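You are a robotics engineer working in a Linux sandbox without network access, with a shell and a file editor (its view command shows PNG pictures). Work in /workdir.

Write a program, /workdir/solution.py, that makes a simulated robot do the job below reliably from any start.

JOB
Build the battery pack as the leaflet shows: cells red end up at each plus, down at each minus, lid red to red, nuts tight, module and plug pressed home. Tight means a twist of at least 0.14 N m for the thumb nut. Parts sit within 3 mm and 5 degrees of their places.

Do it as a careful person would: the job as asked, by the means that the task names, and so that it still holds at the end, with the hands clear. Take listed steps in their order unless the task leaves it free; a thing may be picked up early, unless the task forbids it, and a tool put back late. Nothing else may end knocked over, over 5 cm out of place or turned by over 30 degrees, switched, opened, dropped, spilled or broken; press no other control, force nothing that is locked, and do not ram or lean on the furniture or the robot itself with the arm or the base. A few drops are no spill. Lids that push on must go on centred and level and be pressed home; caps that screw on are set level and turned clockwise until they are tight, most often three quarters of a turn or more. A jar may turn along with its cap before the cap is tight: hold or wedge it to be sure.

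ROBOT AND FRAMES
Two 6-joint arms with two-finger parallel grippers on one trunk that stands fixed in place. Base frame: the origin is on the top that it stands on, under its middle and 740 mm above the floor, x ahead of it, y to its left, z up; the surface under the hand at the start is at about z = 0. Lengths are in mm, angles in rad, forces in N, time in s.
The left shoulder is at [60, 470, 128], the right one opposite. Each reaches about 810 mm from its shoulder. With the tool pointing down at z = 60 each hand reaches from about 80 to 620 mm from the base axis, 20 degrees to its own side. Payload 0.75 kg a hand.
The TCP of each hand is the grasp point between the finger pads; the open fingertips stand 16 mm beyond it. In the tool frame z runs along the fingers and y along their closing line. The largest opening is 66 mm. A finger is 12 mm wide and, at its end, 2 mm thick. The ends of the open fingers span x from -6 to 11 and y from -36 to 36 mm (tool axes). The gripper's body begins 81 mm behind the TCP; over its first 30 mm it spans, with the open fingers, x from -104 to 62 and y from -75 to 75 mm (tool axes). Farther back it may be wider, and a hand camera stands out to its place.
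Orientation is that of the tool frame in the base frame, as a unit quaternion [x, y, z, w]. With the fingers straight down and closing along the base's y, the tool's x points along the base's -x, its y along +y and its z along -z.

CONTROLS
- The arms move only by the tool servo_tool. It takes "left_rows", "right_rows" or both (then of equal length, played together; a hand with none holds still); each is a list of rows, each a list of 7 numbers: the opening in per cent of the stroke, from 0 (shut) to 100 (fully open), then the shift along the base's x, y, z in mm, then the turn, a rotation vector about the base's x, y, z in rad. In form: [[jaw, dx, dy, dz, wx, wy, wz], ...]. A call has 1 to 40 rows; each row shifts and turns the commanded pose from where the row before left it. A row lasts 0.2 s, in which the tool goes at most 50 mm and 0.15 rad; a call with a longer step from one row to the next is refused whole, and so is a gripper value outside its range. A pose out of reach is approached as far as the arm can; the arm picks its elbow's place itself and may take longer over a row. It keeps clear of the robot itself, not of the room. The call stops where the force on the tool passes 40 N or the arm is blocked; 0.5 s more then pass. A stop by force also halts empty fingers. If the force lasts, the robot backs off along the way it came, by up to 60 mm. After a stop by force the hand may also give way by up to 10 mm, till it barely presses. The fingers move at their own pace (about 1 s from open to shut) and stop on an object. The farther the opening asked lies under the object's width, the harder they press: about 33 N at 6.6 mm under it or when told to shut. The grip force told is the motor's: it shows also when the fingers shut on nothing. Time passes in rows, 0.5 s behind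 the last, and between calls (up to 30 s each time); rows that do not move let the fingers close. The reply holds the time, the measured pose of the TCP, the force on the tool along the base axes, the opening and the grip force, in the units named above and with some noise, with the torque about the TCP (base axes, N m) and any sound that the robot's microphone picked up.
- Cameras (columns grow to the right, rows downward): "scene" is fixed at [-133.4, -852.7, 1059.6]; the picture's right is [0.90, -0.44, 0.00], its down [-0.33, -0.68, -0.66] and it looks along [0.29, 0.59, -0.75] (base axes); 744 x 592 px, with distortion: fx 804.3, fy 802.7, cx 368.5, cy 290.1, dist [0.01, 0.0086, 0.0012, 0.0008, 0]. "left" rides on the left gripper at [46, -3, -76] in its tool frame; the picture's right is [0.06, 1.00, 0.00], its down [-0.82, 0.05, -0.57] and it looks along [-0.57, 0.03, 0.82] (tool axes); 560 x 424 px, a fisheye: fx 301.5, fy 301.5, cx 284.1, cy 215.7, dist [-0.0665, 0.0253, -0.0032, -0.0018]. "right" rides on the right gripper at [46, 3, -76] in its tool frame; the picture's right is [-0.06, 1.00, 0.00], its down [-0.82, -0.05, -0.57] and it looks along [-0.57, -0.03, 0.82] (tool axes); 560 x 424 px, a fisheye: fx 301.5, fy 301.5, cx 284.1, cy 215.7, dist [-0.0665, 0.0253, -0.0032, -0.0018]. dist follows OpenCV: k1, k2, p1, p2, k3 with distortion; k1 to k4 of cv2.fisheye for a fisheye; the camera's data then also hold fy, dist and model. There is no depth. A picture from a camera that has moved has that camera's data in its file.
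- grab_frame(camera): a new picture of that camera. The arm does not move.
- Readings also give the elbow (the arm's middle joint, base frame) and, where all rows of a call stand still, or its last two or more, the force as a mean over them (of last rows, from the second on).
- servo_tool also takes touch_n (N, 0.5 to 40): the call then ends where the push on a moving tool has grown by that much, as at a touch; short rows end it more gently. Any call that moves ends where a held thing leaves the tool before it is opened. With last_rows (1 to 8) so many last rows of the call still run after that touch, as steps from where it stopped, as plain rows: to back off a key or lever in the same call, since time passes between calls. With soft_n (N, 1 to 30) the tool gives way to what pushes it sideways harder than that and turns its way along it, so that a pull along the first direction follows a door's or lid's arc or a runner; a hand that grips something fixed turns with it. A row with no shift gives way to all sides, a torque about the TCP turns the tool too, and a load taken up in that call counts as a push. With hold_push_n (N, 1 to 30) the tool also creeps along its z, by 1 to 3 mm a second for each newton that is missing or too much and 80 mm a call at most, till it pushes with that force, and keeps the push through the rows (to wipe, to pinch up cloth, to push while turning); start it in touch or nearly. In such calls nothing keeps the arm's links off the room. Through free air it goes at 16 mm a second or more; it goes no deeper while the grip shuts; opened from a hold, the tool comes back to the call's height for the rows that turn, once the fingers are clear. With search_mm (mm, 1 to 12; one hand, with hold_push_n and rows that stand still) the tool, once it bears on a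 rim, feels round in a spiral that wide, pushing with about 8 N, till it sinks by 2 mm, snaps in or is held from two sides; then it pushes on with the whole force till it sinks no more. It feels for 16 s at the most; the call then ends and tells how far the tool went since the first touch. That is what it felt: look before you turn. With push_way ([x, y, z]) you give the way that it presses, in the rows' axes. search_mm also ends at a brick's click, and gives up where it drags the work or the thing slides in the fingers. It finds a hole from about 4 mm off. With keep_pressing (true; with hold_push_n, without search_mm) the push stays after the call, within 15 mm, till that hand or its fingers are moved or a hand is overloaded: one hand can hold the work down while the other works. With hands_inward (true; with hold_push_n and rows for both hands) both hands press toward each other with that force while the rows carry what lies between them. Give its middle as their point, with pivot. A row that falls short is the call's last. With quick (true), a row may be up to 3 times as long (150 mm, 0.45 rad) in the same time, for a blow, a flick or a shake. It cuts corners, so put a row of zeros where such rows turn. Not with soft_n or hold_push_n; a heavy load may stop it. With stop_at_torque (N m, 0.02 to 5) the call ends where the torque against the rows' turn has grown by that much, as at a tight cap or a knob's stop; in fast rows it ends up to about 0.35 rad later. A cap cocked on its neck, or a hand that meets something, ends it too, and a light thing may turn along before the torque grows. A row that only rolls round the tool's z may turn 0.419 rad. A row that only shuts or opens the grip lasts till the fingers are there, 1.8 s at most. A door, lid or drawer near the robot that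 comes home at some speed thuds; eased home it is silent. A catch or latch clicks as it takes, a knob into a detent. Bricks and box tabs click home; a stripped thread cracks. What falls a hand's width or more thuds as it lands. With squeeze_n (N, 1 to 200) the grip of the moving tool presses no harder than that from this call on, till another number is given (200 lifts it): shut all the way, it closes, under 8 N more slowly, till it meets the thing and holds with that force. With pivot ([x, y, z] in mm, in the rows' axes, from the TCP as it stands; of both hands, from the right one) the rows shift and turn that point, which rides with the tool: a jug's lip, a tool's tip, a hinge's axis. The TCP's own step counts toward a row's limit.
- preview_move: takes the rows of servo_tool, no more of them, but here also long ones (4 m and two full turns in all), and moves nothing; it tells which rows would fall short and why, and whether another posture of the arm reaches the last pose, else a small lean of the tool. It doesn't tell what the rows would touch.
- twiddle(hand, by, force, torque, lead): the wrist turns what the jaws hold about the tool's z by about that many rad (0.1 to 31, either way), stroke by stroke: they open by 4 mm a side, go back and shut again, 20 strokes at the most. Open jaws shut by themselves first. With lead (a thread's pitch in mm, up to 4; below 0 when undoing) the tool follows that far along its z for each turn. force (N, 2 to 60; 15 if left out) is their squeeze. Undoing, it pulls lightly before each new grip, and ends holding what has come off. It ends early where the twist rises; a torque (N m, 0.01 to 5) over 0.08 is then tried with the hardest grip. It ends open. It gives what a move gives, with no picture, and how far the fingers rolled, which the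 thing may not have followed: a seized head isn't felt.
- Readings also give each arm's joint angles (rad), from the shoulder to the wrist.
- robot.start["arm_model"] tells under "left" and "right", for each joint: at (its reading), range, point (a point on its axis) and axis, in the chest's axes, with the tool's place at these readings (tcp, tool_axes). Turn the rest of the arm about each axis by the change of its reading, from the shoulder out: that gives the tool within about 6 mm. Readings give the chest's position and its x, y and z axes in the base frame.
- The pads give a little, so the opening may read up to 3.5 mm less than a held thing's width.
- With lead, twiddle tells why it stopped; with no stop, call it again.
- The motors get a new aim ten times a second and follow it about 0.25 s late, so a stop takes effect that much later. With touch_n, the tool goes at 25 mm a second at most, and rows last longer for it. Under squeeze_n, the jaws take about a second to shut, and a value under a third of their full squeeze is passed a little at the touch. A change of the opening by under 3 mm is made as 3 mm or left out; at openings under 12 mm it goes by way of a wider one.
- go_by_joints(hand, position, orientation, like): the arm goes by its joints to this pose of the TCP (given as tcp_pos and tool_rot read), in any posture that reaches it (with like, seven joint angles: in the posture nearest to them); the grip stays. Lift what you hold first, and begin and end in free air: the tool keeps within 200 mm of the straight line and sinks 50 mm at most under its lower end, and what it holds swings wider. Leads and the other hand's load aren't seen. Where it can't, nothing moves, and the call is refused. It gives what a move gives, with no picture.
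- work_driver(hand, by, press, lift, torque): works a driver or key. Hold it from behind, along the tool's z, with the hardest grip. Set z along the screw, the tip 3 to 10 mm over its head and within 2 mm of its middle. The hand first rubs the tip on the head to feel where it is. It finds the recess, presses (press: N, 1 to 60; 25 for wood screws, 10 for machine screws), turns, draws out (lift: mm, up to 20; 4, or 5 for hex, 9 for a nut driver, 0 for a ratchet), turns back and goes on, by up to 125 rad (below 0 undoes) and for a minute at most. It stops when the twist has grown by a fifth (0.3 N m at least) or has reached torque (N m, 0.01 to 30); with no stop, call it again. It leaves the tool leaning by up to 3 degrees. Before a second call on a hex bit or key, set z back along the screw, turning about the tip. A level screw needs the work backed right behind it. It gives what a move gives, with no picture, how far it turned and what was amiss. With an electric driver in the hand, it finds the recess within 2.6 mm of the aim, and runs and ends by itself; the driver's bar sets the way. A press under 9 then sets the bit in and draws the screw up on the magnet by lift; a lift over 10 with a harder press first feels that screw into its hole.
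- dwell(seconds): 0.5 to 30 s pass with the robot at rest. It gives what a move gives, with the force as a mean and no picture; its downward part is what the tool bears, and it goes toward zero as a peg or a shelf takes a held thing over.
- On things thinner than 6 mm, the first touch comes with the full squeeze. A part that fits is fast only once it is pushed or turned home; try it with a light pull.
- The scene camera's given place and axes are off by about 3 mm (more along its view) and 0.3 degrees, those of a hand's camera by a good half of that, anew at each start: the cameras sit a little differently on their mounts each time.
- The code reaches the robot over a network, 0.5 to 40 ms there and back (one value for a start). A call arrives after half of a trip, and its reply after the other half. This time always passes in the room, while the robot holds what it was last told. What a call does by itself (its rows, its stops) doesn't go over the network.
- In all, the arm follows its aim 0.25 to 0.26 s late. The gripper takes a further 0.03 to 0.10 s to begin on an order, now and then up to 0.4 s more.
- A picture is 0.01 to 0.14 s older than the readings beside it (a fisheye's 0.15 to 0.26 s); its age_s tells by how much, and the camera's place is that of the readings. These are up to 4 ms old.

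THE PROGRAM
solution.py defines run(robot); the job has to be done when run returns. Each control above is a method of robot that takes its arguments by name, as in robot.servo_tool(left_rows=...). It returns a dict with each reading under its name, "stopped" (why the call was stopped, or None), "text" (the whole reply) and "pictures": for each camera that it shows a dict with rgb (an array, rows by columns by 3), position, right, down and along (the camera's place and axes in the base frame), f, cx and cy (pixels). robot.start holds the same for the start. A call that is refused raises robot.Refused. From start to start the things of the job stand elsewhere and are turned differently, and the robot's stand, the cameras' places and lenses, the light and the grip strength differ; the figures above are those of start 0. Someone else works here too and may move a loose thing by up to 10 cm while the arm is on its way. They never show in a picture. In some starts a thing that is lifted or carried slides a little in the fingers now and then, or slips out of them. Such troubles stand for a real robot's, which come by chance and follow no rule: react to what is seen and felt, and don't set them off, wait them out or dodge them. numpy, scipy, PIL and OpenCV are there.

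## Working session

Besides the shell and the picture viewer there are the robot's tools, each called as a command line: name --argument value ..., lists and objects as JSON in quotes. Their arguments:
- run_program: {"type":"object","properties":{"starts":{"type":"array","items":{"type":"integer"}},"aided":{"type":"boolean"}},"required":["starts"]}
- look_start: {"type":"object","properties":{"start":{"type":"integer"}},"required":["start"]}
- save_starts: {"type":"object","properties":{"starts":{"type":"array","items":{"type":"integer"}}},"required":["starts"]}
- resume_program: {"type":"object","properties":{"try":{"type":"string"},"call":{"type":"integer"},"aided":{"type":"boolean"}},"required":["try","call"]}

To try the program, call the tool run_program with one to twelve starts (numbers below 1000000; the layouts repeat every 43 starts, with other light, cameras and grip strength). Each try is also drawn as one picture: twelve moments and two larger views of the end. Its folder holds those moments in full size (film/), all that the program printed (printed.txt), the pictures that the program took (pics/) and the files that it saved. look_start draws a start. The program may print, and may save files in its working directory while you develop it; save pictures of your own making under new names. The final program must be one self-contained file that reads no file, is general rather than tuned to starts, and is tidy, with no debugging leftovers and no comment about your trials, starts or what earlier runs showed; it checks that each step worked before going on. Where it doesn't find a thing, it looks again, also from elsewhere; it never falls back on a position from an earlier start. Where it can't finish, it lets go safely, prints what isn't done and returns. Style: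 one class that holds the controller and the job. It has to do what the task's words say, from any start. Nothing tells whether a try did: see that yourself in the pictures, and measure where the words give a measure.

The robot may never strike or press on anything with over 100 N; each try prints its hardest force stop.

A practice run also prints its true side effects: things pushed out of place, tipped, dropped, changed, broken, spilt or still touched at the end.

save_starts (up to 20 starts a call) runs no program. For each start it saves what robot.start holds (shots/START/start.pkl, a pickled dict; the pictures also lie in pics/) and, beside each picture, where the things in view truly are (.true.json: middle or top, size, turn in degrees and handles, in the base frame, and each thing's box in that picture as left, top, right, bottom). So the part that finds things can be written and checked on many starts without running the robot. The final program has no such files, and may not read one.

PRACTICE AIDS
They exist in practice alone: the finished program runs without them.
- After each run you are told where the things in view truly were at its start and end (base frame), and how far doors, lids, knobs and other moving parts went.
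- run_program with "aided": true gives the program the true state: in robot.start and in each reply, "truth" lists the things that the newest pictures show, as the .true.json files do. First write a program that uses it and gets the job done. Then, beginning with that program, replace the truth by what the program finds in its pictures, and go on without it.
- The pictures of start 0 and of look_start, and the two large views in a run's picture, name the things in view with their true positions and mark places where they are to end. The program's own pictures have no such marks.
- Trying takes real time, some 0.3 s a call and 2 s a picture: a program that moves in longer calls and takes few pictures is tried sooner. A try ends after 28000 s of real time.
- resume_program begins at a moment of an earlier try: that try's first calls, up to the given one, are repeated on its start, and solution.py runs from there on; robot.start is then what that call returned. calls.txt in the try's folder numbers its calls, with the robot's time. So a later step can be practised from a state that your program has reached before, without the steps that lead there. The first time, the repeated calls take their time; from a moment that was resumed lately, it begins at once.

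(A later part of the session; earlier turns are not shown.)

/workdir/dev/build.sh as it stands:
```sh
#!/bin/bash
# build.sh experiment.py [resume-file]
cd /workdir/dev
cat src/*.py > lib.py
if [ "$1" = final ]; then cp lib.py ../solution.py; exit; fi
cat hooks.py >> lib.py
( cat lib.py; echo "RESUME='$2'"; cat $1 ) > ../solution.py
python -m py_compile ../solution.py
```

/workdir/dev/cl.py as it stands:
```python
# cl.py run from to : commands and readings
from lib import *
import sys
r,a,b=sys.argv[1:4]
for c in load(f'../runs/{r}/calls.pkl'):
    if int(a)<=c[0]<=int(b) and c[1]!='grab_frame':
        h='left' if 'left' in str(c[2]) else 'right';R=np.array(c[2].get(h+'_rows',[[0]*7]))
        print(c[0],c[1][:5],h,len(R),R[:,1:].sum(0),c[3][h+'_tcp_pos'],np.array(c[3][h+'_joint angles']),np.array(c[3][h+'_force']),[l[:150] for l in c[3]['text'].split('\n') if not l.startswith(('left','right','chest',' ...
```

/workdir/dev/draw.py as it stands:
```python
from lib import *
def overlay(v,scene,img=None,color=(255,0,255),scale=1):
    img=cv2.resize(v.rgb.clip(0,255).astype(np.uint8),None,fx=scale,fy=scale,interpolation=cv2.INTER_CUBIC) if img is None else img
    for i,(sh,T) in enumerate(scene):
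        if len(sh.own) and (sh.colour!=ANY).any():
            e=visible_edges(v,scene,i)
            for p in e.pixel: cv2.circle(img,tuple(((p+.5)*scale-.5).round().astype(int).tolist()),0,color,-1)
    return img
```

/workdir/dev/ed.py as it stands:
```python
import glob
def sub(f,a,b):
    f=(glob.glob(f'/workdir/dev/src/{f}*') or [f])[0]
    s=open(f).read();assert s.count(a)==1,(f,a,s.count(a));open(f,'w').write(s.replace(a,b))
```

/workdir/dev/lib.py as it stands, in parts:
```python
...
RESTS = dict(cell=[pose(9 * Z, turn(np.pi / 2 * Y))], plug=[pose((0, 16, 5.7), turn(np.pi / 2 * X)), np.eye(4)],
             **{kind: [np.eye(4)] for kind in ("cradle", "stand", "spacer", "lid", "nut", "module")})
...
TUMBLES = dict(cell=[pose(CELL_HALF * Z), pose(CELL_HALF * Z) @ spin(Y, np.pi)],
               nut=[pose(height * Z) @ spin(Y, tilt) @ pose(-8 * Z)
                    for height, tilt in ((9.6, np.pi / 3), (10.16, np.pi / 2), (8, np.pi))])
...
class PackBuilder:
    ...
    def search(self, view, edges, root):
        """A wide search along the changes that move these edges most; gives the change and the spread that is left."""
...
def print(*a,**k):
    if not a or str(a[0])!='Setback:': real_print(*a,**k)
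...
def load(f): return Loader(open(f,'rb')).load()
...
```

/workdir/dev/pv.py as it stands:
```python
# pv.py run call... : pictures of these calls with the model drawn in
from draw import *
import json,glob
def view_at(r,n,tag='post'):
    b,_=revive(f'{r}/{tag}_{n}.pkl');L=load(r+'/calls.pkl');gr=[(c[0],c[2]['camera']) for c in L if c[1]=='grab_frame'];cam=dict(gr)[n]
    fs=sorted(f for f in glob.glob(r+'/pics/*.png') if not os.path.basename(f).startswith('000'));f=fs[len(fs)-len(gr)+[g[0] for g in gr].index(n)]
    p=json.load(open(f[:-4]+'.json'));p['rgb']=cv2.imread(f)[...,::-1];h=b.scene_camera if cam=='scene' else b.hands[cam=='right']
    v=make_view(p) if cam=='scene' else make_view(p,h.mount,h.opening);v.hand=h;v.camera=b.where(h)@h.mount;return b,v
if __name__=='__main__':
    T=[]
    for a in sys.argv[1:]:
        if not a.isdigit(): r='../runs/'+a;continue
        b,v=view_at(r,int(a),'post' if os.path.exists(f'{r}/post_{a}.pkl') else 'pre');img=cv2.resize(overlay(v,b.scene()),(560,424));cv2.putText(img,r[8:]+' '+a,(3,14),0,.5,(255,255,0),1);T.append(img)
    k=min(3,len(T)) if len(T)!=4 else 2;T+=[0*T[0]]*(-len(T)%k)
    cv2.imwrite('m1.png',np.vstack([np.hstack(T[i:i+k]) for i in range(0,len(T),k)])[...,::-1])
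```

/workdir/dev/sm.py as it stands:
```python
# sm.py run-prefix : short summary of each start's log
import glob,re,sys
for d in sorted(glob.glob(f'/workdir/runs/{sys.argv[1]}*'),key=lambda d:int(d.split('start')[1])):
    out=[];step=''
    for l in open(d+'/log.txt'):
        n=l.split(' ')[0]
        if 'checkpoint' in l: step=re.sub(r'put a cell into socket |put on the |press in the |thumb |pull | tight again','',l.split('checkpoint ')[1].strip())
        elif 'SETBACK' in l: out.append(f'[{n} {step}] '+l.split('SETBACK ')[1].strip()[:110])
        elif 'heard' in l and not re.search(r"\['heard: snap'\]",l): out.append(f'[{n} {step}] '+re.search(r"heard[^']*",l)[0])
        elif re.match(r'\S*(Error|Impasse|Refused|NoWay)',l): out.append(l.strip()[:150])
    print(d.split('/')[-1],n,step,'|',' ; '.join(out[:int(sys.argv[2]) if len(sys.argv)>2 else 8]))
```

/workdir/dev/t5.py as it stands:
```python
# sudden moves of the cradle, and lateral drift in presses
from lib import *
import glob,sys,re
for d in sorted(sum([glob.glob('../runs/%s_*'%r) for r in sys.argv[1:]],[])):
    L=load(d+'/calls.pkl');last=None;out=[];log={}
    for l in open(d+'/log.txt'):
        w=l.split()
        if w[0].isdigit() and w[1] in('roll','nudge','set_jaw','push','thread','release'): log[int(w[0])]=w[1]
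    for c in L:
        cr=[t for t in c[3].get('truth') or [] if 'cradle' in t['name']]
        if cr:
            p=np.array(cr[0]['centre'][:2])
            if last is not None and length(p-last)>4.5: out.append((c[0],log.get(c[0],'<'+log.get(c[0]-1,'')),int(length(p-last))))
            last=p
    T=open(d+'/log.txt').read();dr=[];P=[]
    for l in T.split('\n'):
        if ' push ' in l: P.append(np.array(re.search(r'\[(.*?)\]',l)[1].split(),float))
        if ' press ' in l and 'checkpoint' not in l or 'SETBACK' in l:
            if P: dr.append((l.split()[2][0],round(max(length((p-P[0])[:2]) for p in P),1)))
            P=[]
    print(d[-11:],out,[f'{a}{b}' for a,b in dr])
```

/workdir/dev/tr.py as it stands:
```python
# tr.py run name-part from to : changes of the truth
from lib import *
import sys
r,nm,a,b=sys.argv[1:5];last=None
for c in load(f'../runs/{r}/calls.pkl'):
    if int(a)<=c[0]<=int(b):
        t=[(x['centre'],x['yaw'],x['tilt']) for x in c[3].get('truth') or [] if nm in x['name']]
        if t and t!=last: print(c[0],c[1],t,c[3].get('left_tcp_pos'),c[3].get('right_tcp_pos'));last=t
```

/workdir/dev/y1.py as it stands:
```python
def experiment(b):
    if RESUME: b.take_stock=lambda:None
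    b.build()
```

run_program --starts '[75,76,77,78,79,83,85,86,87,88,89,90]' --aided true

```text
start 75: the program ran to its end; ended at 1273 s after 635 calls; force stops 0; side effects: none; picture: runs/048_start75/film.png
truly, at the start (base frame, mm): cell cradle middle [176.0, 81.0, 45.0], turned 111.0 degrees; teal cell middle [355.0, 262.0, 38.0], turned -58.0 degrees; teal cell middle [301.0, 273.0, 38.0], turned -8.0 degrees; teal cell middle [341.0, 209.0, 38.0], turned 42.0 degrees; teal cell middle [321.0, 241.0, 38.0], turned 92.0 degrees; teal cell middle [206.0, 261.0, 9.0], turned 161.0 degrees; teal cell middle [375.0, 230.0, 38.0], turned -168.0 degrees; yellow cell spacer middle [190.0, -213.0, 6.0], turned 111.0 degrees; contact lid middle [294.0, -189.0, 10.0], turned -103.0 degrees; thumb nut middle [276.0, -37.0, 8.0], turned 36.0 degrees; thumb nut middle [364.0, -16.0, 8.0], turned -106.0 degrees; blue protection module middle [296.0, 399.0, 9.0], turned 170.0 degrees; orange link plug middle [414.0, -276.0, 6.0], turned -157.0 degrees; cell stand middle [338.0, 252.0, 10.0], turned -58.0 degrees; battery pack leaflet middle [559.0, 116.0, 133.0], turned -97.0 degrees
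truly, at the end (base frame, mm): cell cradle middle [171.0, 87.0, 45.0], turned 111.0 degrees; teal cell middle [176.0, 77.0, 42.0], turned 168.0 degrees; teal cell middle [152.0, 138.0, 42.0], turned -35.0 degrees; teal cell middle [191.0, 35.0, 42.0], turned 77.0 degrees; teal cell middle [168.0, 97.0, 42.0], turned 81.0 degrees; teal cell middle [160.0, 118.0, 42.0], turned -161.0 degrees; teal cell middle [184.0, 56.0, 42.0], turned 166.0 degrees; yellow cell spacer middle [172.0, 87.0, 69.0], turned -69.0 degrees; contact lid middle [172.0, 87.0, 84.0], turned 111.0 degrees; thumb nut middle [143.0, 161.0, 93.0], turned -42.0 degrees; thumb nut middle [200.0, 13.0, 93.0], turned -138.0 degrees; blue protection module middle [180.0, 67.0, 96.0], turned 111.0 degrees; orange link plug middle [158.0, 121.0, 102.0], turned 111.0 degrees; cell stand middle [339.0, 252.0, 10.0], turned -58.0 degrees
0 setbacks; real 1005 s

start 76: the program ran to its end; ended at 1295 s after 656 calls; force stops 0; side effects: none; picture: runs/048_start76/film.png
truly, at the start (base frame, mm): cell cradle middle [136.0, 75.0, 45.0], turned -96.0 degrees; teal cell middle [181.0, 270.0, 38.0], turned -84.0 degrees; teal cell middle [137.0, 304.0, 38.0], turned -34.0 degrees; teal cell middle [145.0, 228.0, 38.0], turned 16.0 degrees; teal cell middle [141.0, 266.0, 38.0], turned 66.0 degrees; teal cell middle [266.0, 334.0, 9.0], turned 104.0 degrees; teal cell middle [185.0, 232.0, 38.0], turned 166.0 degrees; yellow cell spacer middle [55.0, -157.0, 6.0], turned -148.0 degrees; contact lid middle [250.0, -59.0, 10.0], turned -94.0 degrees; thumb nut middle [343.0, -69.0, 8.0], turned -172.0 degrees; thumb nut middle [334.0, -138.0, 8.0], turned -2.0 degrees; blue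 protection module middle [272.0, 428.0, 9.0], turned 127.0 degrees; orange link plug middle [309.0, -189.0, 6.0], turned -126.0 degrees; battery pack leaflet middle [502.0, 84.0, 133.0], turned -81.0 degrees; cell stand middle [161.0, 268.0, 10.0], turned -84.0 degrees
truly, at the end (base frame, mm): cell cradle middle [136.0, 76.0, 45.0], turned -95.0 degrees; teal cell middle [137.0, 87.0, 42.0], turned 145.0 degrees; teal cell middle [131.0, 21.0, 42.0], turned -61.0 degrees; teal cell middle [141.0, 131.0, 42.0], turned 50.0 degrees; teal cell middle [135.0, 65.0, 42.0], turned 55.0 degrees; teal cell middle [133.0, 43.0, 42.0], turned -21.0 degrees; teal cell middle [139.0, 109.0, 42.0], turned 125.0 degrees; yellow cell spacer middle [136.0, 76.0, 69.0], turned -95.0 degrees; contact lid middle [136.0, 77.0, 84.0], turned -95.0 degrees; thumb nut middle [143.0, 155.0, 93.0], turned 102.0 degrees; thumb nut middle [129.0, -3.0, 93.0], turned -6.0 degrees; blue protection module middle [138.0, 99.0, 95.0], turned -95.0 degrees; orange link plug middle [133.0, 41.0, 102.0], turned -96.0 degrees; cell stand middle [161.0, 268.0, 10.0], turned -84.0 degrees
0 setbacks; real 1044 s

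start 77: the program ran to its end; ended at 1293 s after 669 calls; force stops 0; side effects: none; picture: runs/048_start77/film.png
truly, at the start (base frame, mm): cell cradle middle [179.0, 27.0, 45.0], turned 63.0 degrees; teal cell middle [168.0, 217.0, 38.0], turned -86.0 degrees; teal cell middle [125.0, 252.0, 38.0], turned -36.0 degrees; teal cell middle [131.0, 176.0, 38.0], turned 14.0 degrees; teal cell middle [128.0, 214.0, 38.0], turned 64.0 degrees; teal cell middle [160.0, 318.0, 9.0], turned 53.0 degrees; teal cell middle [171.0, 179.0, 38.0], turned 164.0 degrees; yellow cell spacer middle [164.0, -196.0, 6.0], turned 60.0 degrees; contact lid middle [312.0, -247.0, 10.0], turned -100.0 degrees; thumb nut middle [400.0, -125.0, 8.0], turned 157.0 degrees; thumb nut middle [412.0, -242.0, 8.0], turned -148.0 degrees; blue protection module middle [262.0, 282.0, 9.0], turned -117.0 degrees; orange link plug middle [515.0, -266.0, 6.0], turned -53.0 degrees; battery pack leaflet middle [551.0, 27.0, 133.0], turned -92.0 degrees; cell stand middle [148.0, 215.0, 10.0], turned -86.0 degrees
truly, at the end (base frame, mm): cell cradle middle [173.0, 27.0, 45.0], turned 65.0 degrees; teal cell middle [169.0, 18.0, 42.0], turned 111.0 degrees; teal cell middle [197.0, 77.0, 42.0], turned -79.0 degrees; teal cell middle [150.0, -23.0, 42.0], turned 30.0 degrees; teal cell middle [178.0, 37.0, 42.0], turned 35.0 degrees; teal cell middle [187.0, 57.0, 42.0], turned -35.0 degrees; teal cell middle [160.0, -3.0, 42.0], turned 121.0 degrees; yellow cell spacer middle [174.0, 27.0, 69.0], turned 65.0 degrees; contact lid middle [174.0, 27.0, 84.0], turned 66.0 degrees; thumb nut middle [206.0, 99.0, 93.0], turned 91.0 degrees; thumb nut middle [140.0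, -45.0, 93.0], turned -103.0 degrees; blue protection module middle [165.0, 7.0, 95.0], turned 66.0 degrees; orange link plug middle [189.0, 59.0, 102.0], turned -114.0 degrees; cell stand middle [148.0, 215.0, 10.0], turned -86.0 degrees
0 setbacks; real 1065 s

start 78: the program ran to its end; ended at 1346 s after 669 calls; force stops 0; side effects: none; picture: runs/048_start78/film.png
truly, at the start (base frame, mm): cell cradle middle [230.0, 5.0, 45.0], turned -14.0 degrees; teal cell middle [350.0, 176.0, 38.0], turned -120.0 degrees; teal cell middle [335.0, 228.0, 38.0], turned -70.0 degrees; teal cell middle [297.0, 163.0, 38.0], turned -20.0 degrees; teal cell middle [316.0, 196.0, 38.0], turned 30.0 degrees; teal cell middle [159.0, 294.0, 9.0], turned -136.0 degrees; teal cell middle [331.0, 143.0, 38.0], turned 130.0 degrees; yellow cell spacer middle [207.0, -227.0, 6.0], turned 107.0 degrees; contact lid middle [289.0, -245.0, 10.0], turned -90.0 degrees; thumb nut middle [339.0, -158.0, 8.0], turned -36.0 degrees; thumb nut middle [206.0, -93.0, 8.0], turned -92.0 degrees; blue protection module middle [253.0, 384.0, 9.0], turned 11.0 degrees; orange link plug middle [339.0, -108.0, 6.0], turned -165.0 degrees; cell stand middle [333.0, 186.0, 10.0], turned -120.0 degrees; battery pack leaflet middle [530.0, 46.0, 133.0], turned -93.0 degrees
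truly, at the end (base frame, mm): cell cradle middle [226.0, -5.0, 45.0], turned -21.0 degrees; teal cell middle [175.0, 14.0, 42.0], turned -156.0 degrees; teal cell middle [277.0, -25.0, 42.0], turned -47.0 degrees; teal cell middle [216.0, -1.0, 42.0], turned 108.0 degrees; teal cell middle [236.0, -9.0, 42.0], turned 128.0 degrees; teal cell middle [257.0, -17.0, 42.0], turned 91.0 degrees; teal cell middle [195.0, 6.0, 42.0], turned 152.0 degrees; yellow cell spacer middle [226.0, -5.0, 69.0], turned -21.0 degrees; contact lid middle [226.0, -6.0, 84.0], turned -21.0 degrees; thumb nut middle [152.0, 23.0, 93.0], turned -83.0 degrees; thumb nut middle [300.0, -33.0, 93.0], turned -72.0 degrees; blue protection module middle [205.0, 2.0, 95.0], turned -22.0 degrees; orange link plug middle [260.0, -18.0, 102.0], turned -22.0 degrees; cell stand middle [332.0, 187.0, 10.0], turned -121.0 degrees
1 setbacks; real 1029 s

start 79: the program ran to its end; ended at 1207 s after 599 calls; force stops 0; side effects: none; picture: runs/048_start79/film.png
truly, at the start (base frame, mm): cell cradle middle [204.0, 34.0, 45.0], turned -40.0 degrees; teal cell middle [221.0, 259.0, 38.0], turned -82.0 degrees; teal cell middle [176.0, 291.0, 38.0], turned -32.0 degrees; teal cell middle [186.0, 216.0, 38.0], turned 18.0 degrees; teal cell middle [181.0, 253.0, 38.0], turned 68.0 degrees; teal cell middle [360.0, 214.0, 9.0], turned 15.0 degrees; teal cell middle [226.0, 221.0, 38.0], turned 168.0 degrees; yellow cell spacer middle [58.0, -153.0, 6.0], turned -122.0 degrees; contact lid middle [257.0, -234.0, 10.0], turned -88.0 degrees; thumb nut middle [398.0, -70.0, 8.0], turned 42.0 degrees; thumb nut middle [401.0, -215.0, 8.0], turned -130.0 degrees; blue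 protection module middle [432.0, 377.0, 9.0], turned 173.0 degrees; orange link plug middle [354.0, -351.0, 6.0], turned -4.0 degrees; battery pack leaflet middle [559.0, -3.0, 133.0], turned -99.0 degrees; cell stand middle [201.0, 256.0, 10.0], turned -82.0 degrees
truly, at the end (base frame, mm): cell cradle middle [205.0, 36.0, 45.0], turned -41.0 degrees; teal cell middle [196.0, 43.0, 42.0], turned 169.0 degrees; teal cell middle [246.0, 0.0, 42.0], turned -22.0 degrees; teal cell middle [163.0, 71.0, 42.0], turned 105.0 degrees; teal cell middle [213.0, 28.0, 42.0], turned 109.0 degrees; teal cell middle [230.0, 14.0, 42.0], turned -137.0 degrees; teal cell middle [179.0, 57.0, 42.0], turned 179.0 degrees; yellow cell spacer middle [205.0, 35.0, 69.0], turned -41.0 degrees; contact lid middle [204.0, 35.0, 84.0], turned -40.0 degrees; thumb nut middle [145.0, 87.0, 93.0], turned 70.0 degrees; thumb nut middle [265.0, -15.0, 93.0], turned 67.0 degrees; blue protection module middle [187.0, 50.0, 95.0], turned -41.0 degrees; orange link plug middle [232.0, 12.0, 102.0], turned 142.0 degrees; cell stand middle [201.0, 256.0, 10.0], turned -82.0 degrees
1 setbacks; real 958 s

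start 83: the program ran to its end; ended at 1404 s after 657 calls; force stops 0; side effects: none; picture: runs/048_start83/film.png
truly, at the start (base frame, mm): cell cradle middle [124.0, -5.0, 45.0], turned 95.0 degrees; teal cell middle [351.0, 301.0, 38.0], turned -70.0 degrees; teal cell middle [300.0, 323.0, 38.0], turned -20.0 degrees; teal cell middle [327.0, 251.0, 38.0], turned 30.0 degrees; teal cell middle [313.0, 287.0, 38.0], turned 80.0 degrees; teal cell middle [338.0, 336.0, 38.0], turned 130.0 degrees; teal cell middle [364.0, 265.0, 38.0], turned -180.0 degrees; yellow cell spacer middle [137.0, -244.0, 6.0], turned -103.0 degrees; contact lid middle [230.0, -94.0, 10.0], turned -87.0 degrees; thumb nut middle [367.0, 25.0, 8.0], turned 60.0 degrees; thumb nut middle [414.0, -104.0, 8.0], turned 136.0 degrees; blue protection module middle [373.0, 406.0, 9.0], turned -71.0 degrees; orange link plug middle [503.0, -118.0, 6.0], turned 152.0 degrees; cell stand middle [332.0, 294.0, 10.0], turned -70.0 degrees; battery pack leaflet middle [561.0, 156.0, 133.0], turned -90.0 degrees
truly, at the end (base frame, mm): cell cradle middle [140.0, -25.0, 45.0], turned 73.0 degrees; teal cell middle [150.0, 6.0, 42.0], turned 125.0 degrees; teal cell middle [156.0, 28.0, 42.0], turned -100.0 degrees; teal cell middle [124.0, -78.0, 42.0], turned 38.0 degrees; teal cell middle [144.0, -15.0, 42.0], turned 43.0 degrees; teal cell middle [137.0, -36.0, 42.0], turned -43.0 degrees; teal cell middle [131.0, -57.0, 42.0], turned 103.0 degrees; yellow cell spacer middle [141.0, -25.0, 69.0], turned -107.0 degrees; contact lid middle [141.0, -25.0, 84.0], turned 73.0 degrees; thumb nut middle [163.0, 50.0, 93.0], turned -28.0 degrees; thumb nut middle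 [117.0, -101.0, 93.0], turned 102.0 degrees; blue protection module middle [135.0, -46.0, 96.0], turned 74.0 degrees; orange link plug middle [152.0, 9.0, 102.0], turned -107.0 degrees; cell stand middle [333.0, 294.0, 10.0], turned -70.0 degrees; battery pack leaflet middle [561.0, 156.0, 133.0], turned -90.0 degrees
2 setbacks; real 1072 s

start 85: the program ran to its end; ended at 1452 s after 734 calls; force stops 0; side effects: none; picture: runs/048_start85/film.png
truly, at the start (base frame, mm): cell cradle middle [257.0, 81.0, 45.0], turned -86.0 degrees; teal cell middle [295.0, 277.0, 38.0], turned -76.0 degrees; teal cell middle [247.0, 304.0, 38.0], turned -26.0 degrees; teal cell middle [141.0, 142.0, 9.0], turned 74.0 degrees; teal cell middle [257.0, 268.0, 38.0], turned 74.0 degrees; teal cell middle [415.0, 409.0, 9.0], turned -176.0 degrees; teal cell middle [305.0, 241.0, 38.0], turned 174.0 degrees; yellow cell spacer middle [148.0, -43.0, 6.0], turned 103.0 degrees; contact lid middle [258.0, -135.0, 10.0], turned -75.0 degrees; thumb nut middle [354.0, 68.0, 8.0], turned -173.0 degrees; thumb nut middle [386.0, -46.0, 8.0], turned -135.0 degrees; blue protection module middle [175.0, 356.0, 9.0], turned -73.0 degrees; orange link plug middle [423.0, -209.0, 6.0], turned 21.0 degrees; battery pack leaflet middle [536.0, 95.0, 133.0], turned -96.0 degrees; cell stand middle [276.0, 273.0, 10.0], turned -76.0 degrees
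truly, at the end (base frame, mm): cell cradle middle [256.0, 81.0, 45.0], turned -88.0 degrees; teal cell middle [255.0, 136.0, 42.0], turned 136.0 degrees; teal cell middle [258.0, 26.0, 42.0], turned -69.0 degrees; teal cell middle [257.0, 48.0, 42.0], turned -153.0 degrees; teal cell middle [257.0, 70.0, 42.0], turned 61.0 degrees; teal cell middle [256.0, 92.0, 42.0], turned -125.0 degrees; teal cell middle [255.0, 114.0, 42.0], turned 132.0 degrees; yellow cell spacer middle [257.0, 81.0, 69.0], turned 92.0 degrees; contact lid middle [256.0, 80.0, 84.0], turned -88.0 degrees; thumb nut middle [254.0, 160.0, 93.0], turned 90.0 degrees; thumb nut middle [259.0, 2.0, 93.0], turned 67.0 degrees; blue protection module middle [255.0, 102.0, 95.0], turned -88.0 degrees; orange link plug middle [257.0, 44.0, 102.0], turned 92.0 degrees; cell stand middle [276.0, 273.0, 10.0], turned -76.0 degrees
3 setbacks; real 1191 s

start 86: the program ran to its end; ended at 1265 s after 631 calls; force stops 0; side effects: none; picture: runs/048_start86/film.png
truly, at the start (base frame, mm): cell cradle middle [189.0, -118.0, 45.0], turned -142.0 degrees; teal cell middle [322.0, 80.0, 38.0], turned -102.0 degrees; teal cell middle [291.0, 126.0, 38.0], turned -52.0 degrees; teal cell middle [275.0, 51.0, 38.0], turned -2.0 degrees; teal cell middle [283.0, 89.0, 38.0], turned 48.0 degrees; teal cell middle [416.0, 187.0, 9.0], turned 7.0 degrees; teal cell middle [314.0, 43.0, 38.0], turned 148.0 degrees; yellow cell spacer middle [152.0, -316.0, 6.0], turned 172.0 degrees; contact lid middle [302.0, -353.0, 10.0], turned -79.0 degrees; thumb nut middle [352.0, -140.0, 8.0], turned -102.0 degrees; thumb nut middle [327.0, -214.0, 8.0], turned 97.0 degrees; blue protection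 module middle [121.0, 251.0, 9.0], turned -32.0 degrees; orange link plug middle [393.0, -369.0, 6.0], turned -44.0 degrees; cell stand middle [303.0, 84.0, 10.0], turned -102.0 degrees; battery pack leaflet middle [558.0, -91.0, 133.0], turned -84.0 degrees
truly, at the end (base frame, mm): cell cradle middle [191.0, -130.0, 45.0], turned -147.0 degrees; teal cell middle [200.0, -124.0, 42.0], turned -71.0 degrees; teal cell middle [145.0, -160.0, 42.0], turned -92.0 degrees; teal cell middle [237.0, -100.0, 42.0], turned 178.0 degrees; teal cell middle [182.0, -135.0, 42.0], turned 2.0 degrees; teal cell middle [163.0, -148.0, 42.0], turned 110.0 degrees; teal cell middle [219.0, -112.0, 42.0], turned 103.0 degrees; yellow cell spacer middle [191.0, -129.0, 69.0], turned -148.0 degrees; contact lid middle [191.0, -129.0, 84.0], turned -147.0 degrees; thumb nut middle [124.0, -172.0, 93.0], turned -140.0 degrees; thumb nut middle [257.0, -87.0, 93.0], turned 52.0 degrees; blue protection module middle [209.0, -117.0, 95.0], turned -147.0 degrees; orange link plug middle [160.0, -149.0, 102.0], turned -149.0 degrees
0 setbacks; real 1010 s

start 87: the program ran to its end; ended at 1267 s after 652 calls; force stops 0; side effects: none; picture: runs/048_start87/film.png
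truly, at the start (base frame, mm): cell cradle middle [200.0, -100.0, 45.0], turned -177.0 degrees; teal cell middle [258.0, 29.0, 38.0], turned -125.0 degrees; teal cell middle [248.0, 83.0, 38.0], turned -75.0 degrees; teal cell middle [204.0, 21.0, 38.0], turned -25.0 degrees; teal cell middle [226.0, 52.0, 38.0], turned 25.0 degrees; teal cell middle [204.0, 166.0, 9.0], turned 87.0 degrees; teal cell middle [236.0, -2.0, 38.0], turned 125.0 degrees; yellow cell spacer middle [85.0, -253.0, 6.0], turned -137.0 degrees; contact lid middle [265.0, -348.0, 10.0], turned -114.0 degrees; thumb nut middle [368.0, -69.0, 8.0], turned 21.0 degrees; thumb nut middle [381.0, -160.0, 8.0], turned 61.0 degrees; blue protection module middle [94.0, 305.0, 9.0], turned -17.0 degrees; orange link plug middle [357.0, -276.0, 6.0], turned 13.0 degrees; cell stand middle [242.0, 40.0, 10.0], turned -125.0 degrees; battery pack leaflet middle [549.0, -175.0, 133.0], turned -95.0 degrees
truly, at the end (base frame, mm): cell cradle middle [199.0, -116.0, 45.0], turned 177.0 degrees; teal cell middle [254.0, -119.0, 42.0], turned -139.0 degrees; teal cell middle [145.0, -113.0, 42.0], turned -149.0 degrees; teal cell middle [210.0, -117.0, 42.0], turned 143.0 degrees; teal cell middle [189.0, -115.0, 42.0], turned -33.0 degrees; teal cell middle [166.0, -114.0, 42.0], turned 166.0 degrees; teal cell middle [232.0, -118.0, 42.0], turned 52.0 degrees; yellow cell spacer middle [199.0, -116.0, 69.0], turned 177.0 degrees; contact lid middle [199.0, -115.0, 84.0], turned 177.0 degrees; thumb nut middle [121.0, -112.0, 93.0], turned 11.0 degrees; thumb nut middle [278.0, -121.0, 93.0], turned -16.0 degrees; blue protection module middle [221.0, -117.0, 95.0], turned 176.0 degrees; orange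 link plug middle [163.0, -113.0, 102.0], turned 177.0 degrees; battery pack leaflet middle [549.0, -175.0, 133.0], turned -95.0 degrees
0 setbacks; real 1027 s

start 88: the program ran to its end; ended at 1404 s after 706 calls; force stops 0; side effects: none; picture: runs/048_start88/film.png
truly, at the start (base frame, mm): 
truly, at the end (base frame, mm): cell cradle middle [360.0, 104.0, 45.0], turned 85.0 degrees; teal cell middle [363.0, 137.0, 42.0], turned 130.0 degrees; teal cell middle [358.0, 71.0, 42.0], turned -42.0 degrees; teal cell middle [355.0, 49.0, 42.0], turned 51.0 degrees; teal cell middle [365.0, 159.0, 42.0], turned 69.0 degrees; teal cell middle [359.0, 93.0, 42.0], turned -27.0 degrees; teal cell middle [362.0, 115.0, 42.0], turned 140.0 degrees; yellow cell spacer middle [360.0, 104.0, 69.0], turned -96.0 degrees; contact lid middle [360.0, 105.0, 84.0], turned 85.0 degrees; thumb nut middle [368.0, 183.0, 93.0], turned -175.0 degrees; thumb nut middle [353.0, 26.0, 93.0], turned 2.0 degrees; blue protection module middle [358.0, 83.0, 95.0], turned 85.0 degrees; orange link plug middle [362.0, 141.0, 102.0], turned -96.0 degrees; cell stand middle [229.0, 142.0, 10.0], turned -57.0 degrees
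1 setbacks; real 1077 s

start 89: the program ran to its end; ended at 1521 s after 774 calls; force stops 0; side effects: none; picture: runs/048_start89/film.png
truly, at the start (base frame, mm): cell cradle middle [184.0, -7.0, 45.0], turned -169.0 degrees; teal cell middle [97.0, 120.0, 38.0], turned -130.0 degrees; teal cell middle [90.0, 175.0, 38.0], turned -80.0 degrees; teal cell middle [41.0, 116.0, 38.0], turned -30.0 degrees; teal cell middle [66.0, 146.0, 38.0], turned 20.0 degrees; teal cell middle [196.0, 341.0, 9.0], turned -158.0 degrees; teal cell middle [72.0, 91.0, 38.0], turned 120.0 degrees; yellow cell spacer middle [28.0, -227.0, 6.0], turned 96.0 degrees; contact lid middle [191.0, -201.0, 10.0], turned -95.0 degrees; thumb nut middle [261.0, -185.0, 8.0], turned 4.0 degrees; thumb nut middle [289.0, -118.0, 8.0], turned -99.0 degrees; blue protection module middle [267.0, 276.0, 9.0], turned -169.0 degrees; orange link plug middle [240.0, -114.0, 6.0], turned -4.0 degrees; battery pack leaflet middle [480.0, 143.0, 133.0], turned -100.0 degrees; cell stand middle [81.0, 133.0, 10.0], turned -130.0 degrees
truly, at the end (base frame, mm): cell cradle middle [188.0, -19.0, 45.0], turned 176.0 degrees; teal cell middle [243.0, -23.0, 42.0], turned -139.0 degrees; teal cell middle [133.0, -15.0, 42.0], turned -178.0 degrees; teal cell middle [199.0, -20.0, 42.0], turned 141.0 degrees; teal cell middle [177.0, -18.0, 42.0], turned 145.0 degrees; teal cell middle [155.0, -17.0, 42.0], turned 101.0 degrees; teal cell middle [221.0, -21.0, 42.0], turned -160.0 degrees; yellow cell spacer middle [188.0, -19.0, 69.0], turned -5.0 degrees; contact lid middle [188.0, -18.0, 84.0], turned 176.0 degrees; thumb nut middle [267.0, -25.0, 93.0], turned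 -65.0 degrees; thumb nut middle [109.0, -13.0, 93.0], turned -142.0 degrees; blue protection module middle [210.0, -20.0, 95.0], turned 176.0 degrees; orange link plug middle [152.0, -15.0, 102.0], turned 175.0 degrees; battery pack leaflet middle [480.0, 143.0, 133.0], turned -100.0 degrees
1 setbacks; real 1160 s

start 90: the program ran to its end; ended at 479 s after 264 calls; force stops 0; side effects: none; picture: runs/048_start90/film.png
truly, at the start (base frame, mm): cell cradle middle [246.0, 34.0, 45.0], turned -90.0 degrees; teal cell middle [184.0, 251.0, 38.0], turned -65.0 degrees; teal cell middle [131.0, 268.0, 38.0], turned -15.0 degrees; teal cell middle [164.0, 200.0, 38.0], turned 35.0 degrees; teal cell middle [148.0, 234.0, 38.0], turned 85.0 degrees; teal cell middle [289.0, 329.0, 9.0], turned 11.0 degrees; teal cell middle [200.0, 217.0, 38.0], turned -175.0 degrees; yellow cell spacer middle [119.0, -115.0, 6.0], turned -44.0 degrees; contact lid middle [282.0, -250.0, 10.0], turned -81.0 degrees; thumb nut middle [324.0, -80.0, 8.0], turned 117.0 degrees; thumb nut middle [340.0, -219.0, 8.0], turned -103.0 degrees; blue protection module middle [287.0, 454.0, 9.0], turned 109.0 degrees; orange link plug middle [464.0, -217.0, 6.0], turned -162.0 degrees; cell stand middle [166.0, 243.0, 10.0], turned -65.0 degrees; battery pack leaflet middle [550.0, 44.0, 133.0], turned -94.0 degrees
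truly, at the end (base frame, mm): cell cradle middle [246.0, 34.0, 45.0], turned -90.0 degrees; teal cell middle [246.0, 45.0, 43.0], turned 150.0 degrees; teal cell middle [246.0, 67.0, 43.0], turned -40.0 degrees; teal cell middle [247.0, 89.0, 43.0], turned 55.0 degrees; teal cell middle [247.0, -21.0, 43.0], turned 60.0 degrees; teal cell middle [247.0, 0.0, 43.0], turned 166.0 degrees; teal cell middle [247.0, 23.0, 43.0], turned 146.0 degrees; yellow cell spacer middle [119.0, -115.0, 6.0], turned -44.0 degrees; contact lid middle [282.0, -250.0, 10.0], turned -81.0 degrees; thumb nut middle [324.0, -80.0, 8.0], turned 117.0 degrees; thumb nut middle [340.0, -219.0, 8.0], turned -103.0 degrees; blue protection module middle [287.0, 454.0, 9.0], turned 109.0 degrees; orange link plug middle [464.0, -217.0, 6.0], turned -162.0 degrees; cell stand middle [166.0, 242.0, 10.0], turned -65.0 degrees
~~
TypeError: can't multiply sequence by non-int of type 'numpy.bool'

0 setbacks; real 338 s
```

```bash
cd /workdir/dev; export OMP_NUM_THREADS=1; python - <<'E'
from ed import sub
sub('45','''    return RESTS[part.kind] + TUMBLES.get(part.kind, []) * part.dropped''','''    return RESTS[part.kind] + (TUMBLES.get(part.kind, []) if part.dropped else [])''')
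E
./build.sh y1.py; python sm.py 048 14; python chk.py 048; python t5.py 048; tail -25 ../runs/048_start90/log.txt | head -12 | cut -c1-150
```

```text
048_start75 633 end | 
048_start76 654 end | 
048_start77 668 end | 
048_start78 668 end | [338 tighten nut 1] the cradle is not where it was
048_start79 598 end | [186 spacer] the spacer is not where it was
048_start83 656 end | [220 lid] the right arm was stopped: stopped in row 10 (right hand): the held thing left the tool; the commanded pose is ; [463 tighten nut 2] the nut is not where it was
048_start85 733 end | [480 tighten nut 2] the nut is not where it was ; [503 set on nut 2] the nut is not where it was ; [608 set on nut 2] the fingers slip before the nut is tight
048_start86 630 end | 
048_start87 651 end | 
048_start88 705 end | [296 set on nut 1] the nut is not where it was
048_start89 773 end | [629 tighten nut 2] the cradle is not where it was
048_start90 
 spacer | TypeError: can't multiply sequence by non-int of type 'numpy.bool'
048_start75 12 worst 1.4 mm 2 deg {} cradle moved 8 mm 0 deg [0.22, 0.28, 0.27, 0.19] Fmax 15
048_start76 12 worst 1.1 mm 2 deg {} cradle moved 1 mm 1 deg [0.24, 0.14, 0.16, 0.18, 0.14, 0.2] Fmax 16
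048_start77 12 worst 1.3 mm 2 deg {} cradle moved 6 mm 2 deg [0.22, 0.2, 0.21, 0.22] Fmax 31
048_start78 12 worst 1.1 mm 1 deg {} cradle moved 11 mm -7 deg [0.12, 0.26, 0.17, 0.18, 0.22] Fmax 20
048_start79 12 worst 1.5 mm 3 deg {} cradle moved 2 mm -1 deg [0.23, 0.18, 0.23, 0.22] Fmax 17
048_start83 12 worst 1.6 mm 4 deg {'plug': (np.float64(1.5351887577899581), 4)} cradle moved 26 mm -22 deg [0.19, 0.2, 0.18, 0.22] Fmax 16
048_start85 12 worst 1.1 mm 0 deg {} cradle moved 1 mm -2 deg [0.14, 0.19, 0.17, 0.14, 0.12, 0.15, 0.14, 0.14, 0.13, 0.17, 0.16] Fmax 20
048_start86 12 worst 1.3 mm 2 deg {} cradle moved 12 mm -5 deg [0.19, 0.17, 0.14, 0.16, 0.16] Fmax 18
048_start87 12 worst 1.3 mm 1 deg {} cradle moved 16 mm -6 deg [0.21, 0.22, 0.18, 0.21] Fmax 20
048_start88 12 worst 1.6 mm 5 deg {'plug': (np.float64(1.6083834517698596), 5)} cradle moved 7 mm -4 deg [0.17, 0.15, 0.15, 0.21] Fmax 24
048_start89 12 worst 1.5 mm 1 deg {} cradle moved 13 mm -15 deg [0.12, 0.14, 0.13, 0.16, 0.15, 0.18, 0.1, 0.16, 0.14, 0.19, 0.12, 0.17] Fmax 20
048_start90 10 worst 409.3 mm 161 deg {'spacer': (np.float64(205.66720691447142), 46.0), 'lid': (np.float64(295.6822618961104), 9.0), 'module': (np.float64(409.3075738365954), 161.0), 'plug': (np.float64(320.8815981012311), 90)} cradle moved 0 mm 0 deg [] Fmax 12
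048_start75 [] ['T0.7', 'T1.1']
048_start76 [] ['T0.5', 'T0.3']
048_start77 [] ['T1.6', 'F0.9', 'T2.0']
048_start78 [(337, '<', 19), (340, '<', 19)] ['T0.9', 'T1.0']
048_start79 [] ['T1.7', 'T0.7']
048_start83 [(462, '<', 5), (510, '<', 6)] ['T1.4', 'T0.7']
048_start85 [(479, '<', 18), (481, '<', 18), (502, '<', 15), (504, '<', 15)] ['T1.6', 'T2.3']
048_start86 [(428, 'thread', 5)] ['T0.7', 'T0.5']
048_start87 [] ['T2.6', 'T1.9']
048_start88 [] ['T1.4', 'T0.9']
048_start89 [] ['T0.7', 'T1.4']
                                                               ~~~~~~~~~~~~~~~^^
  File "solution.py", line 1840, in advance
    elif leg := self.choose(step):
                ~~~~~~~~~~~^^^^^^
  File "solution.py", line 1956, in f
    r=getattr(PackBuilder,name)(s,*a,**k);t=show(s,r,*a)
  File "solution.py", line 1816, in choose
    self.inspect(part)
    ~~~~~~~~~~~~^^^^^^
  File "solution.py", line 1530, in inspect
    self.discover(view)
    ~~~~~~~~~~~~~^^^^^^Traceback (most recent call last):
  File "/workdir/dev/t5.py", line 8, in <module>
    if w[0].isdigit() and w[1] in('roll','nudge','set_jaw','push','thread','release'): log[int(w[0])]=w[1]
       ~^^^
IndexError: list index out of range
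```

```bash
cd /workdir/dev; export OMP_NUM_THREADS=1; awk '$1>=328 && $1<=338' ../runs/048_start78/log.txt | grep -v "go_by" | cut -c1-150; python cl.py ../runs/048_start78 334 340; python tr.py 048_start78 cradle 330 342 | cut -c1-120; awk '$1>=472 && $1<=480' ../runs/048_start85/log.txt | grep -v "go_by" | cut -c1-150; python cl.py ../runs/048_start85 476 482; python tr.py 048_start85 cradle 470 484 | cut -c1-120; python pv.py 048_start78 338 048_start85 480 503
```

```text
329    fit r 0.5mm 0.38deg cr0:0.98 sp8:0.91 li9:0.63 nu10:0.55 nu11:0.90 0.3s
329   seen cr0 0.98 0.93 6068
329   seen nu10 0.55 0.74 3672
330   nudge [0.8 1.4 6.3] F [-1. -4.  0.] w 42.2
331   nudge [0.5 1.4 2.5] F [0. 1. 1.] w 42.2
332   nudge [-0.2 -0.8 -2.2] F [2. 5. 0.] w 42.2
333   nudge [-0.3 -0.1  1.9] F [-0. -3. -1.] w 42.2
334   set_jaw F [ 1. -4.  0.] w 19.2
335   roll 4.82 T 0.12 F [-1. -1.  9.] w 19.2 [(96.0, -178.0)]
338    fit r 0.3mm 0.21deg cr0:0.02 sp8:0.73 li9:0.06 nu11:0.86 pl13:0.88 0.4s
338   seen cr0 0.02 0.28 11136 NOT [ 6. 21.  8.]
338    fit r 0.1mm 0.02deg cr0:0.02 sp8:0.75 li9:0.07 nu11:0.87 pl13:0.88 0.3s
338   seen cr0 0.02 0.28 11147 NOT [ 6. 21.  8.]
338   spot r cr0 False 0.42
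338    fit r 0.1mm 0.02deg nu11:0.85 pl13:0.88 0.0s
338 SETBACK the cradle is not where it was
334 servo right 2 [0. 0. 0. 0. 0. 0.] [147.0, 20.6, 115.0] [ 1.37  0.53  0.    1.19  0.07  1.44 -2.22] [ 0.8 -4.3  0.2] []
335 servo right 20 [  1.26  -2.84 -12.82  -0.35   0.03  -4.81] [148.5, 20.0, 113.4] [1.37 0.53 0.   1.18 0.07 1.44 2.59] [-1.1 -0.6  9.1] []
336 servo right 2 [0. 0. 0. 0. 0. 0.] [147.3, 20.2, 108.2] [1.37 0.54 0.   1.18 0.07 1.44 2.59] [-0.4 -0.5  1.8] []
337 servo right 39 [ 2.47 -0.26 -3.16  0.33 -0.15  5.13] [157.6, 16.9, 105.0] [ 1.35  0.53  0.    1.22  0.06  1.4  -2.54] [ 0.  -3.6  1.3] []
339 go_by left 1 [0 0 0 0 0 0] [311.0, 469.1, 237.9] [ 0.01 -0.37  0.    1.91 -0.    1.58  0.  ] [0.8 0.  0.2] []
340 servo right 10 [-3.31  1.26 52.08  0.02 -0.    0.02] [146.3, 19.7, 141.2] [ 1.37  0.51  0.    1.12  0.07  1.51 -2.55] [-0.2  1.1 -2.2] []
330 servo_tool [([229.0, 4.0, 45.0], -14.0, 0)] [311.0, 469.1, 237.9] [147.7, 22.2, 119.4]
337 servo_tool [([234.0, 23.0, 54.0], -14.0, 23)] [311.0, 469.1, 237.9] [157.6, 16.9, 105.0]
340 servo_tool [([229.0, 4.0, 45.0], -14.0, 0)] [311.0, 469.1, 237.9] [146.3, 19.7, 141.2]
472    bias 13 [-0.    0.    0.04 -0.   -0.04 -0.  ] [4.9  4.   5.19 0.6  2.52 2.88]
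472   nudge [-0.3 -0.3 -2.9] F [ 2. -3.  1.] w 41.6
473   nudge [-0.7  0.5 -4. ] F [ 2. -4.  1.] w 41.6
474    bias 13 [-0.    0.    0.04 -0.   -0.04  0.  ] [4.9  4.   5.96 0.6  2.17 2.76]
474   nudge [-0.7  0.9  3.3] F [-1.  4. -1.] w 41.6
475    bias 15 [ 0.    0.    0.04 -0.   -0.04  0.  ] [4.9  4.   6.57 0.6  2.29 2.76]
475   nudge [ 0.3 -1.6  2.1] F [ 1. -3.  2.] w 41.6
476   set_jaw F [-0. -0.  1.] w 19.0
477   roll 5.02 T 0.06 F [ 1. -2.  6.] w 19.0 [(93.0, 90.0), (94.0, 158.0)]
479    bias 12 [-0.01 -0.    0.03 -0.01 -0.04 -0.  ] [4.9  4.   6.57 0.6  2.29 3.  ]
480    fit l 0.8mm 0.21deg cr0:0.57 st1:0.96 sp8:0.05 li9:0.06 nu11:0.01 0.3s
480   seen cr0 0.57 0.95 8618
480   seen nu10 0.00 0.13 3394 NOT [-37.   0.   3.]
480    fit l 0.3mm 0.05deg cr0:0.58 st1:0.97 sp8:0.03 li9:0.05 nu11:0.01 0.4s
480   seen nu10 0.00 0.12 3378 NOT [-36.  -1.   1.]
480   spot l nu10 False 0.74
480    fit l 0.3mm 0.05deg cr0:0.54 st1:0.96 sp8:0.03 li9:0.06 nu11:0.01 0.2s
480 SETBACK the nut is not where it was
476 servo left 2 [0. 0. 0. 0. 0. 0.] [261.6, 1.1, 110.1] [ 1.18  0.58  0.    1.12 -0.03  1.45  2.42] [-0.4 -0.2  1.1] []
477 servo left 20 [-3.25 -0.05 -6.12  0.14  0.05 -5.02] [263.9, 1.8, 109.4] [ 1.17  0.58  0.    1.12 -0.03  1.45 -2.6 ] [ 1.3 -1.6  5.5] []
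478 servo left 2 [0. 0. 0. 0. 0. 0.] [263.9, 1.7, 109.4] [ 1.17  0.58  0.    1.12 -0.03  1.45 -2.6 ] [ 1.4 -2.8  0.7] []
479 servo left 38 [ 0.53  1.07  0.02 -0.15  0.04  5.14] [271.2, 10.3, 101.8] [ 1.15  0.57  0.    1.15 -0.03  1.43  2.52] [ 0.3  4.5 -1.2] []
481 servo left 10 [ 3.64 -1.52 48.26 -0.01 -0.01  0.  ] [266.8, 3.6, 142.5] [ 1.16  0.57  0.    1.01 -0.02  1.57  2.53] [ 0.   0.5 -2.5] []
482 go_by left 1 [0 0 0 0 0 0] [266.7, 3.8, 142.7] [ 1.16  0.57  0.    1.01 -0.02  1.57  2.53] [-0.7  2.4 -1. ] []
470 servo_tool [([257.0, 82.0, 45.0], -87.0, 0)] [262.7, 1.5, 109.8] [314.0, -472.8, 242.5]
479 servo_tool [([239.0, 81.0, 54.0], -87.0, 21)] [271.2, 10.3, 101.8] [314.0, -472.8, 242.5]
481 servo_tool [([257.0, 82.0, 45.0], -88.0, 0)] [266.8, 3.6, 142.5] [314.0, -472.8, 242.5]
```

View /workdir/dev/m1.png

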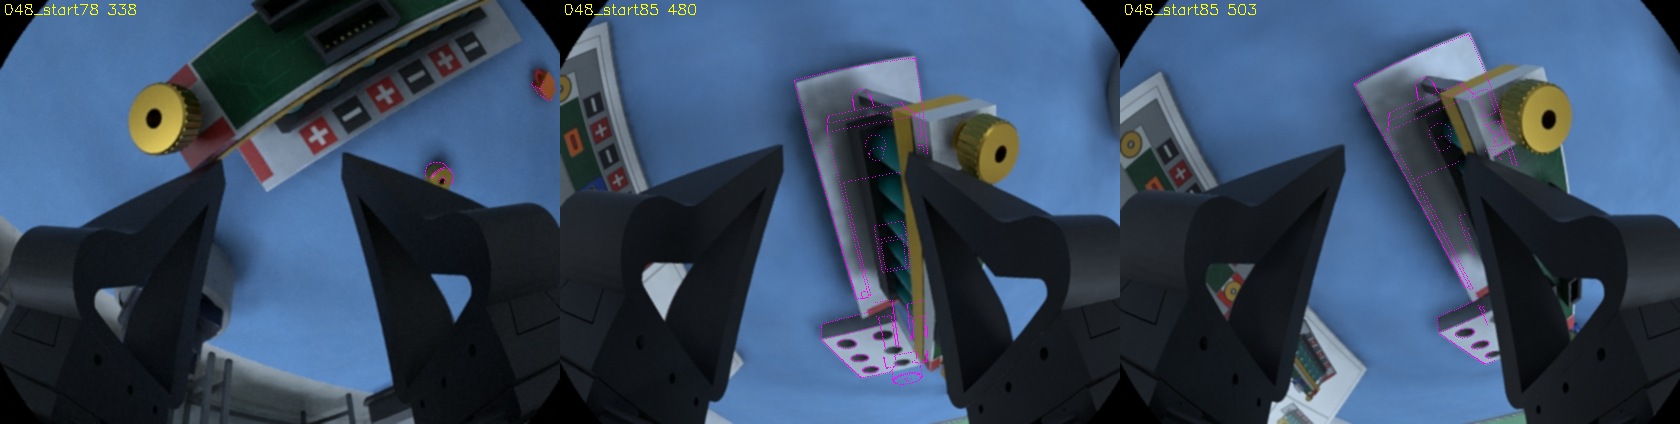

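```bash
cd /workdir/dev; export OMP_NUM_THREADS=1; cat > t9.py <<'E'
# pulls: twist, nut yaw against cradle, cradle yaw
from lib import *
import glob,sys,re
for d in sys.argv[1:]:
    d='../runs/'+d;L={c[0]:c for c in load(d+'/calls.pkl')};row=[];y0=None
    for l in open(d+'/log.txt'):
        w=l.split()
        if len(w)<2: continue
        if 'checkpoint' in l and 'tighten' in l: print(d[8:],l.strip())
        if w[1]=='roll':
            n=int(w[0]);cr=[t for t in L[n][3].get('truth') or [] if 'cradle' in t['name']]
            y=cr[0]['yaw'] if cr else np.nan;y0=y if y0 is None else y0
            F=re.search(r'F \[(.*?)\]',l)[1].split()
            row.append('%s%02d/%d/%s'%('' if w[2]=='0.20' else 'L',100*float(w[4]),(y-y0+180)%360-180 if cr else 99,F[2].strip('.')))
        if w[1]=='pull': print('  ',' '.join(row[-14:]),'=>',w[2]);row=[]
E
python t9.py 048_start83 048_start89 048_start85 048_start87
```

```text
048_start83 295 == checkpoint tighten thumb nut 1
   09/-10/0 06/-10/0 07/-10/0 08/-10/-0 07/-10/1 09/-10/-0 12/-10/0 07/-10/-0 13/-10/1 14/-10/3 14/-10/2 22/-10/-0 25/-11/0 11/-11/0 => 0.19
   23/-11/5 19/-11/2 17/-11/2 26/-11/2 => 0.20
048_start83 421 == checkpoint tighten thumb nut 2
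   12/-19/0 07/-19/0 08/-19/-0 12/-19/1 04/-19/0 12/-19/-1 10/-19/0 09/-19/0 13/-19/-0 20/-19/-1 15/-19/-0 19/-19/-0 09/-19/1 24/-19/0 => 0.18
   13/-19/-0 28/-19/2 => 0.22
048_start89 324 == checkpoint tighten thumb nut 1
   09/-7/2 09/-7/1 05/-7/3 07/-7/2 09/-7/3 08/-7/2 07/-7/2 08/-7/0 07/-7/2 09/-7/3 15/-7/4 15/-7/3 12/-7/1 20/-7/-1 => 0.12
   15/-7/6 17/-7/0 12/-7/-0 05/-8/0 09/-8/0 22/-8/0 15/-9/2 20/-9/0 19/-9/-0 => 0.14
   15/-9/-0 21/-9/-1 14/-9/-1 18/-9/-1 => 0.13
   23/-9/4 18/-9/6 13/-9/0 08/-9/-0 12/-9/3 21/-9/0 17/-10/1 => 0.16
   19/-10/-1 14/-10/0 22/-10/1 23/-10/-0 12/-10/1 14/-11/1 18/-11/1 => 0.15
048_start89 505 == checkpoint tighten thumb nut 2
   09/-12/2 09/-12/3 09/-12/2 11/-12/3 12/-12/3 09/-12/3 14/-12/4 12/-12/4 12/-12/4 20/-12/6 21/-12/3 25/-12/4 15/-12/2 17/-12/2 => 0.18
   12/-13/1 16/-13/-0 15/-13/-1 17/-13/-0 04/-13/1 => 0.10
   23/-14/3 13/-14/3 20/-14/0 06/-14/-0 => 0.16
048_start89 632 == checkpoint tighten thumb nut 2
   16/-14/4 15/-14/3 11/-14/3 17/-14/5 20/-14/0 => 0.14
   25/-14/0 12/-15/1 14/-15/-1 08/-15/2 => 0.19
   16/-15/0 18/-15/0 02/-15/1 => 0.12
   22/-15/4 11/-15/3 23/-15/3 02/-15/5 => 0.17
048_start85 279 == checkpoint tighten thumb nut 1
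   06/-1/2 08/-1/2 05/-1/4 04/-1/4 04/-1/1 09/-1/2 07/-1/0 06/-1/0 07/-1/0 06/-1/-1 12/-1/-1 13/-1/2 14/-1/-1 15/-1/1 => 0.09
   09/-1/4 20/-1/4 17/-1/1 10/-1/5 04/-1/3 => 0.14
   25/-1/5 21/-1/1 17/-1/1 01/-1/3 => 0.19
   13/-1/7 17/-1/5 23/-1/5 19/-1/8 03/-1/8 => 0.17
048_start85 422 == checkpoint tighten thumb nut 2
   06/-2/6 07/-2/5 07/-2/6 06/-2/7 10/-2/7 06/-2/5 06/-2/2 10/-2/1 12/-2/5 10/-2/4 13/-2/4 16/-2/3 20/-2/4 11/-2/-0 => 0.14
   14/-2/6 18/-2/5 08/-2/6 04/-2/9 => 0.12
   15/-2/5 09/-2/4 21/-2/6 08/-2/4 18/-2/4 08/-2/6 => 0.15
   17/-2/1 20/-2/2 13/-2/2 12/-2/8 => 0.14
   16/-2/6 14/-2/2 09/-2/4 20/-2/3 16/-2/3 20/-2/2 => 0.14
   15/-2/5 03/-2/3 15/-2/6 10/-2/5 => 0.09
048_start85 611 == checkpoint tighten thumb nut 2
   14/-2/-0 12/-2/2 19/-2/0 18/-2/4 14/-2/5 => 0.13
   16/-2/2 22/-2/4 11/-2/4 19/-2/5 23/-2/3 => 0.17
   16/-2/6 12/-2/3 22/-2/5 14/-2/1 17/-2/-0 22/-2/1 => 0.16
048_start87 271 == checkpoint tighten thumb nut 1
   06/-6/1 08/-6/1 05/-6/1 08/-6/4 10/-6/2 07/-6/3 06/-6/1 05/-6/2 09/-6/1 03/-6/0 10/-6/-0 11/-6/3 06/-6/3 13/-6/3 => 0.06
   18/-7/1 26/-7/-1 28/-7/-0 => 0.21
   20/-7/3 15/-7/1 28/-7/0 => 0.22
048_start87 428 == checkpoint tighten thumb nut 2
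   09/-6/0 04/-6/0 02/-5/0 08/-5/-0 08/-5/0 11/-5/-0 08/-5/-0 07/-5/-1 11/-5/0 09/-5/0 14/-5/0 19/-5/0 24/-5/0 25/-5/-0 => 0.18
   28/-5/-1 => 0.21
```

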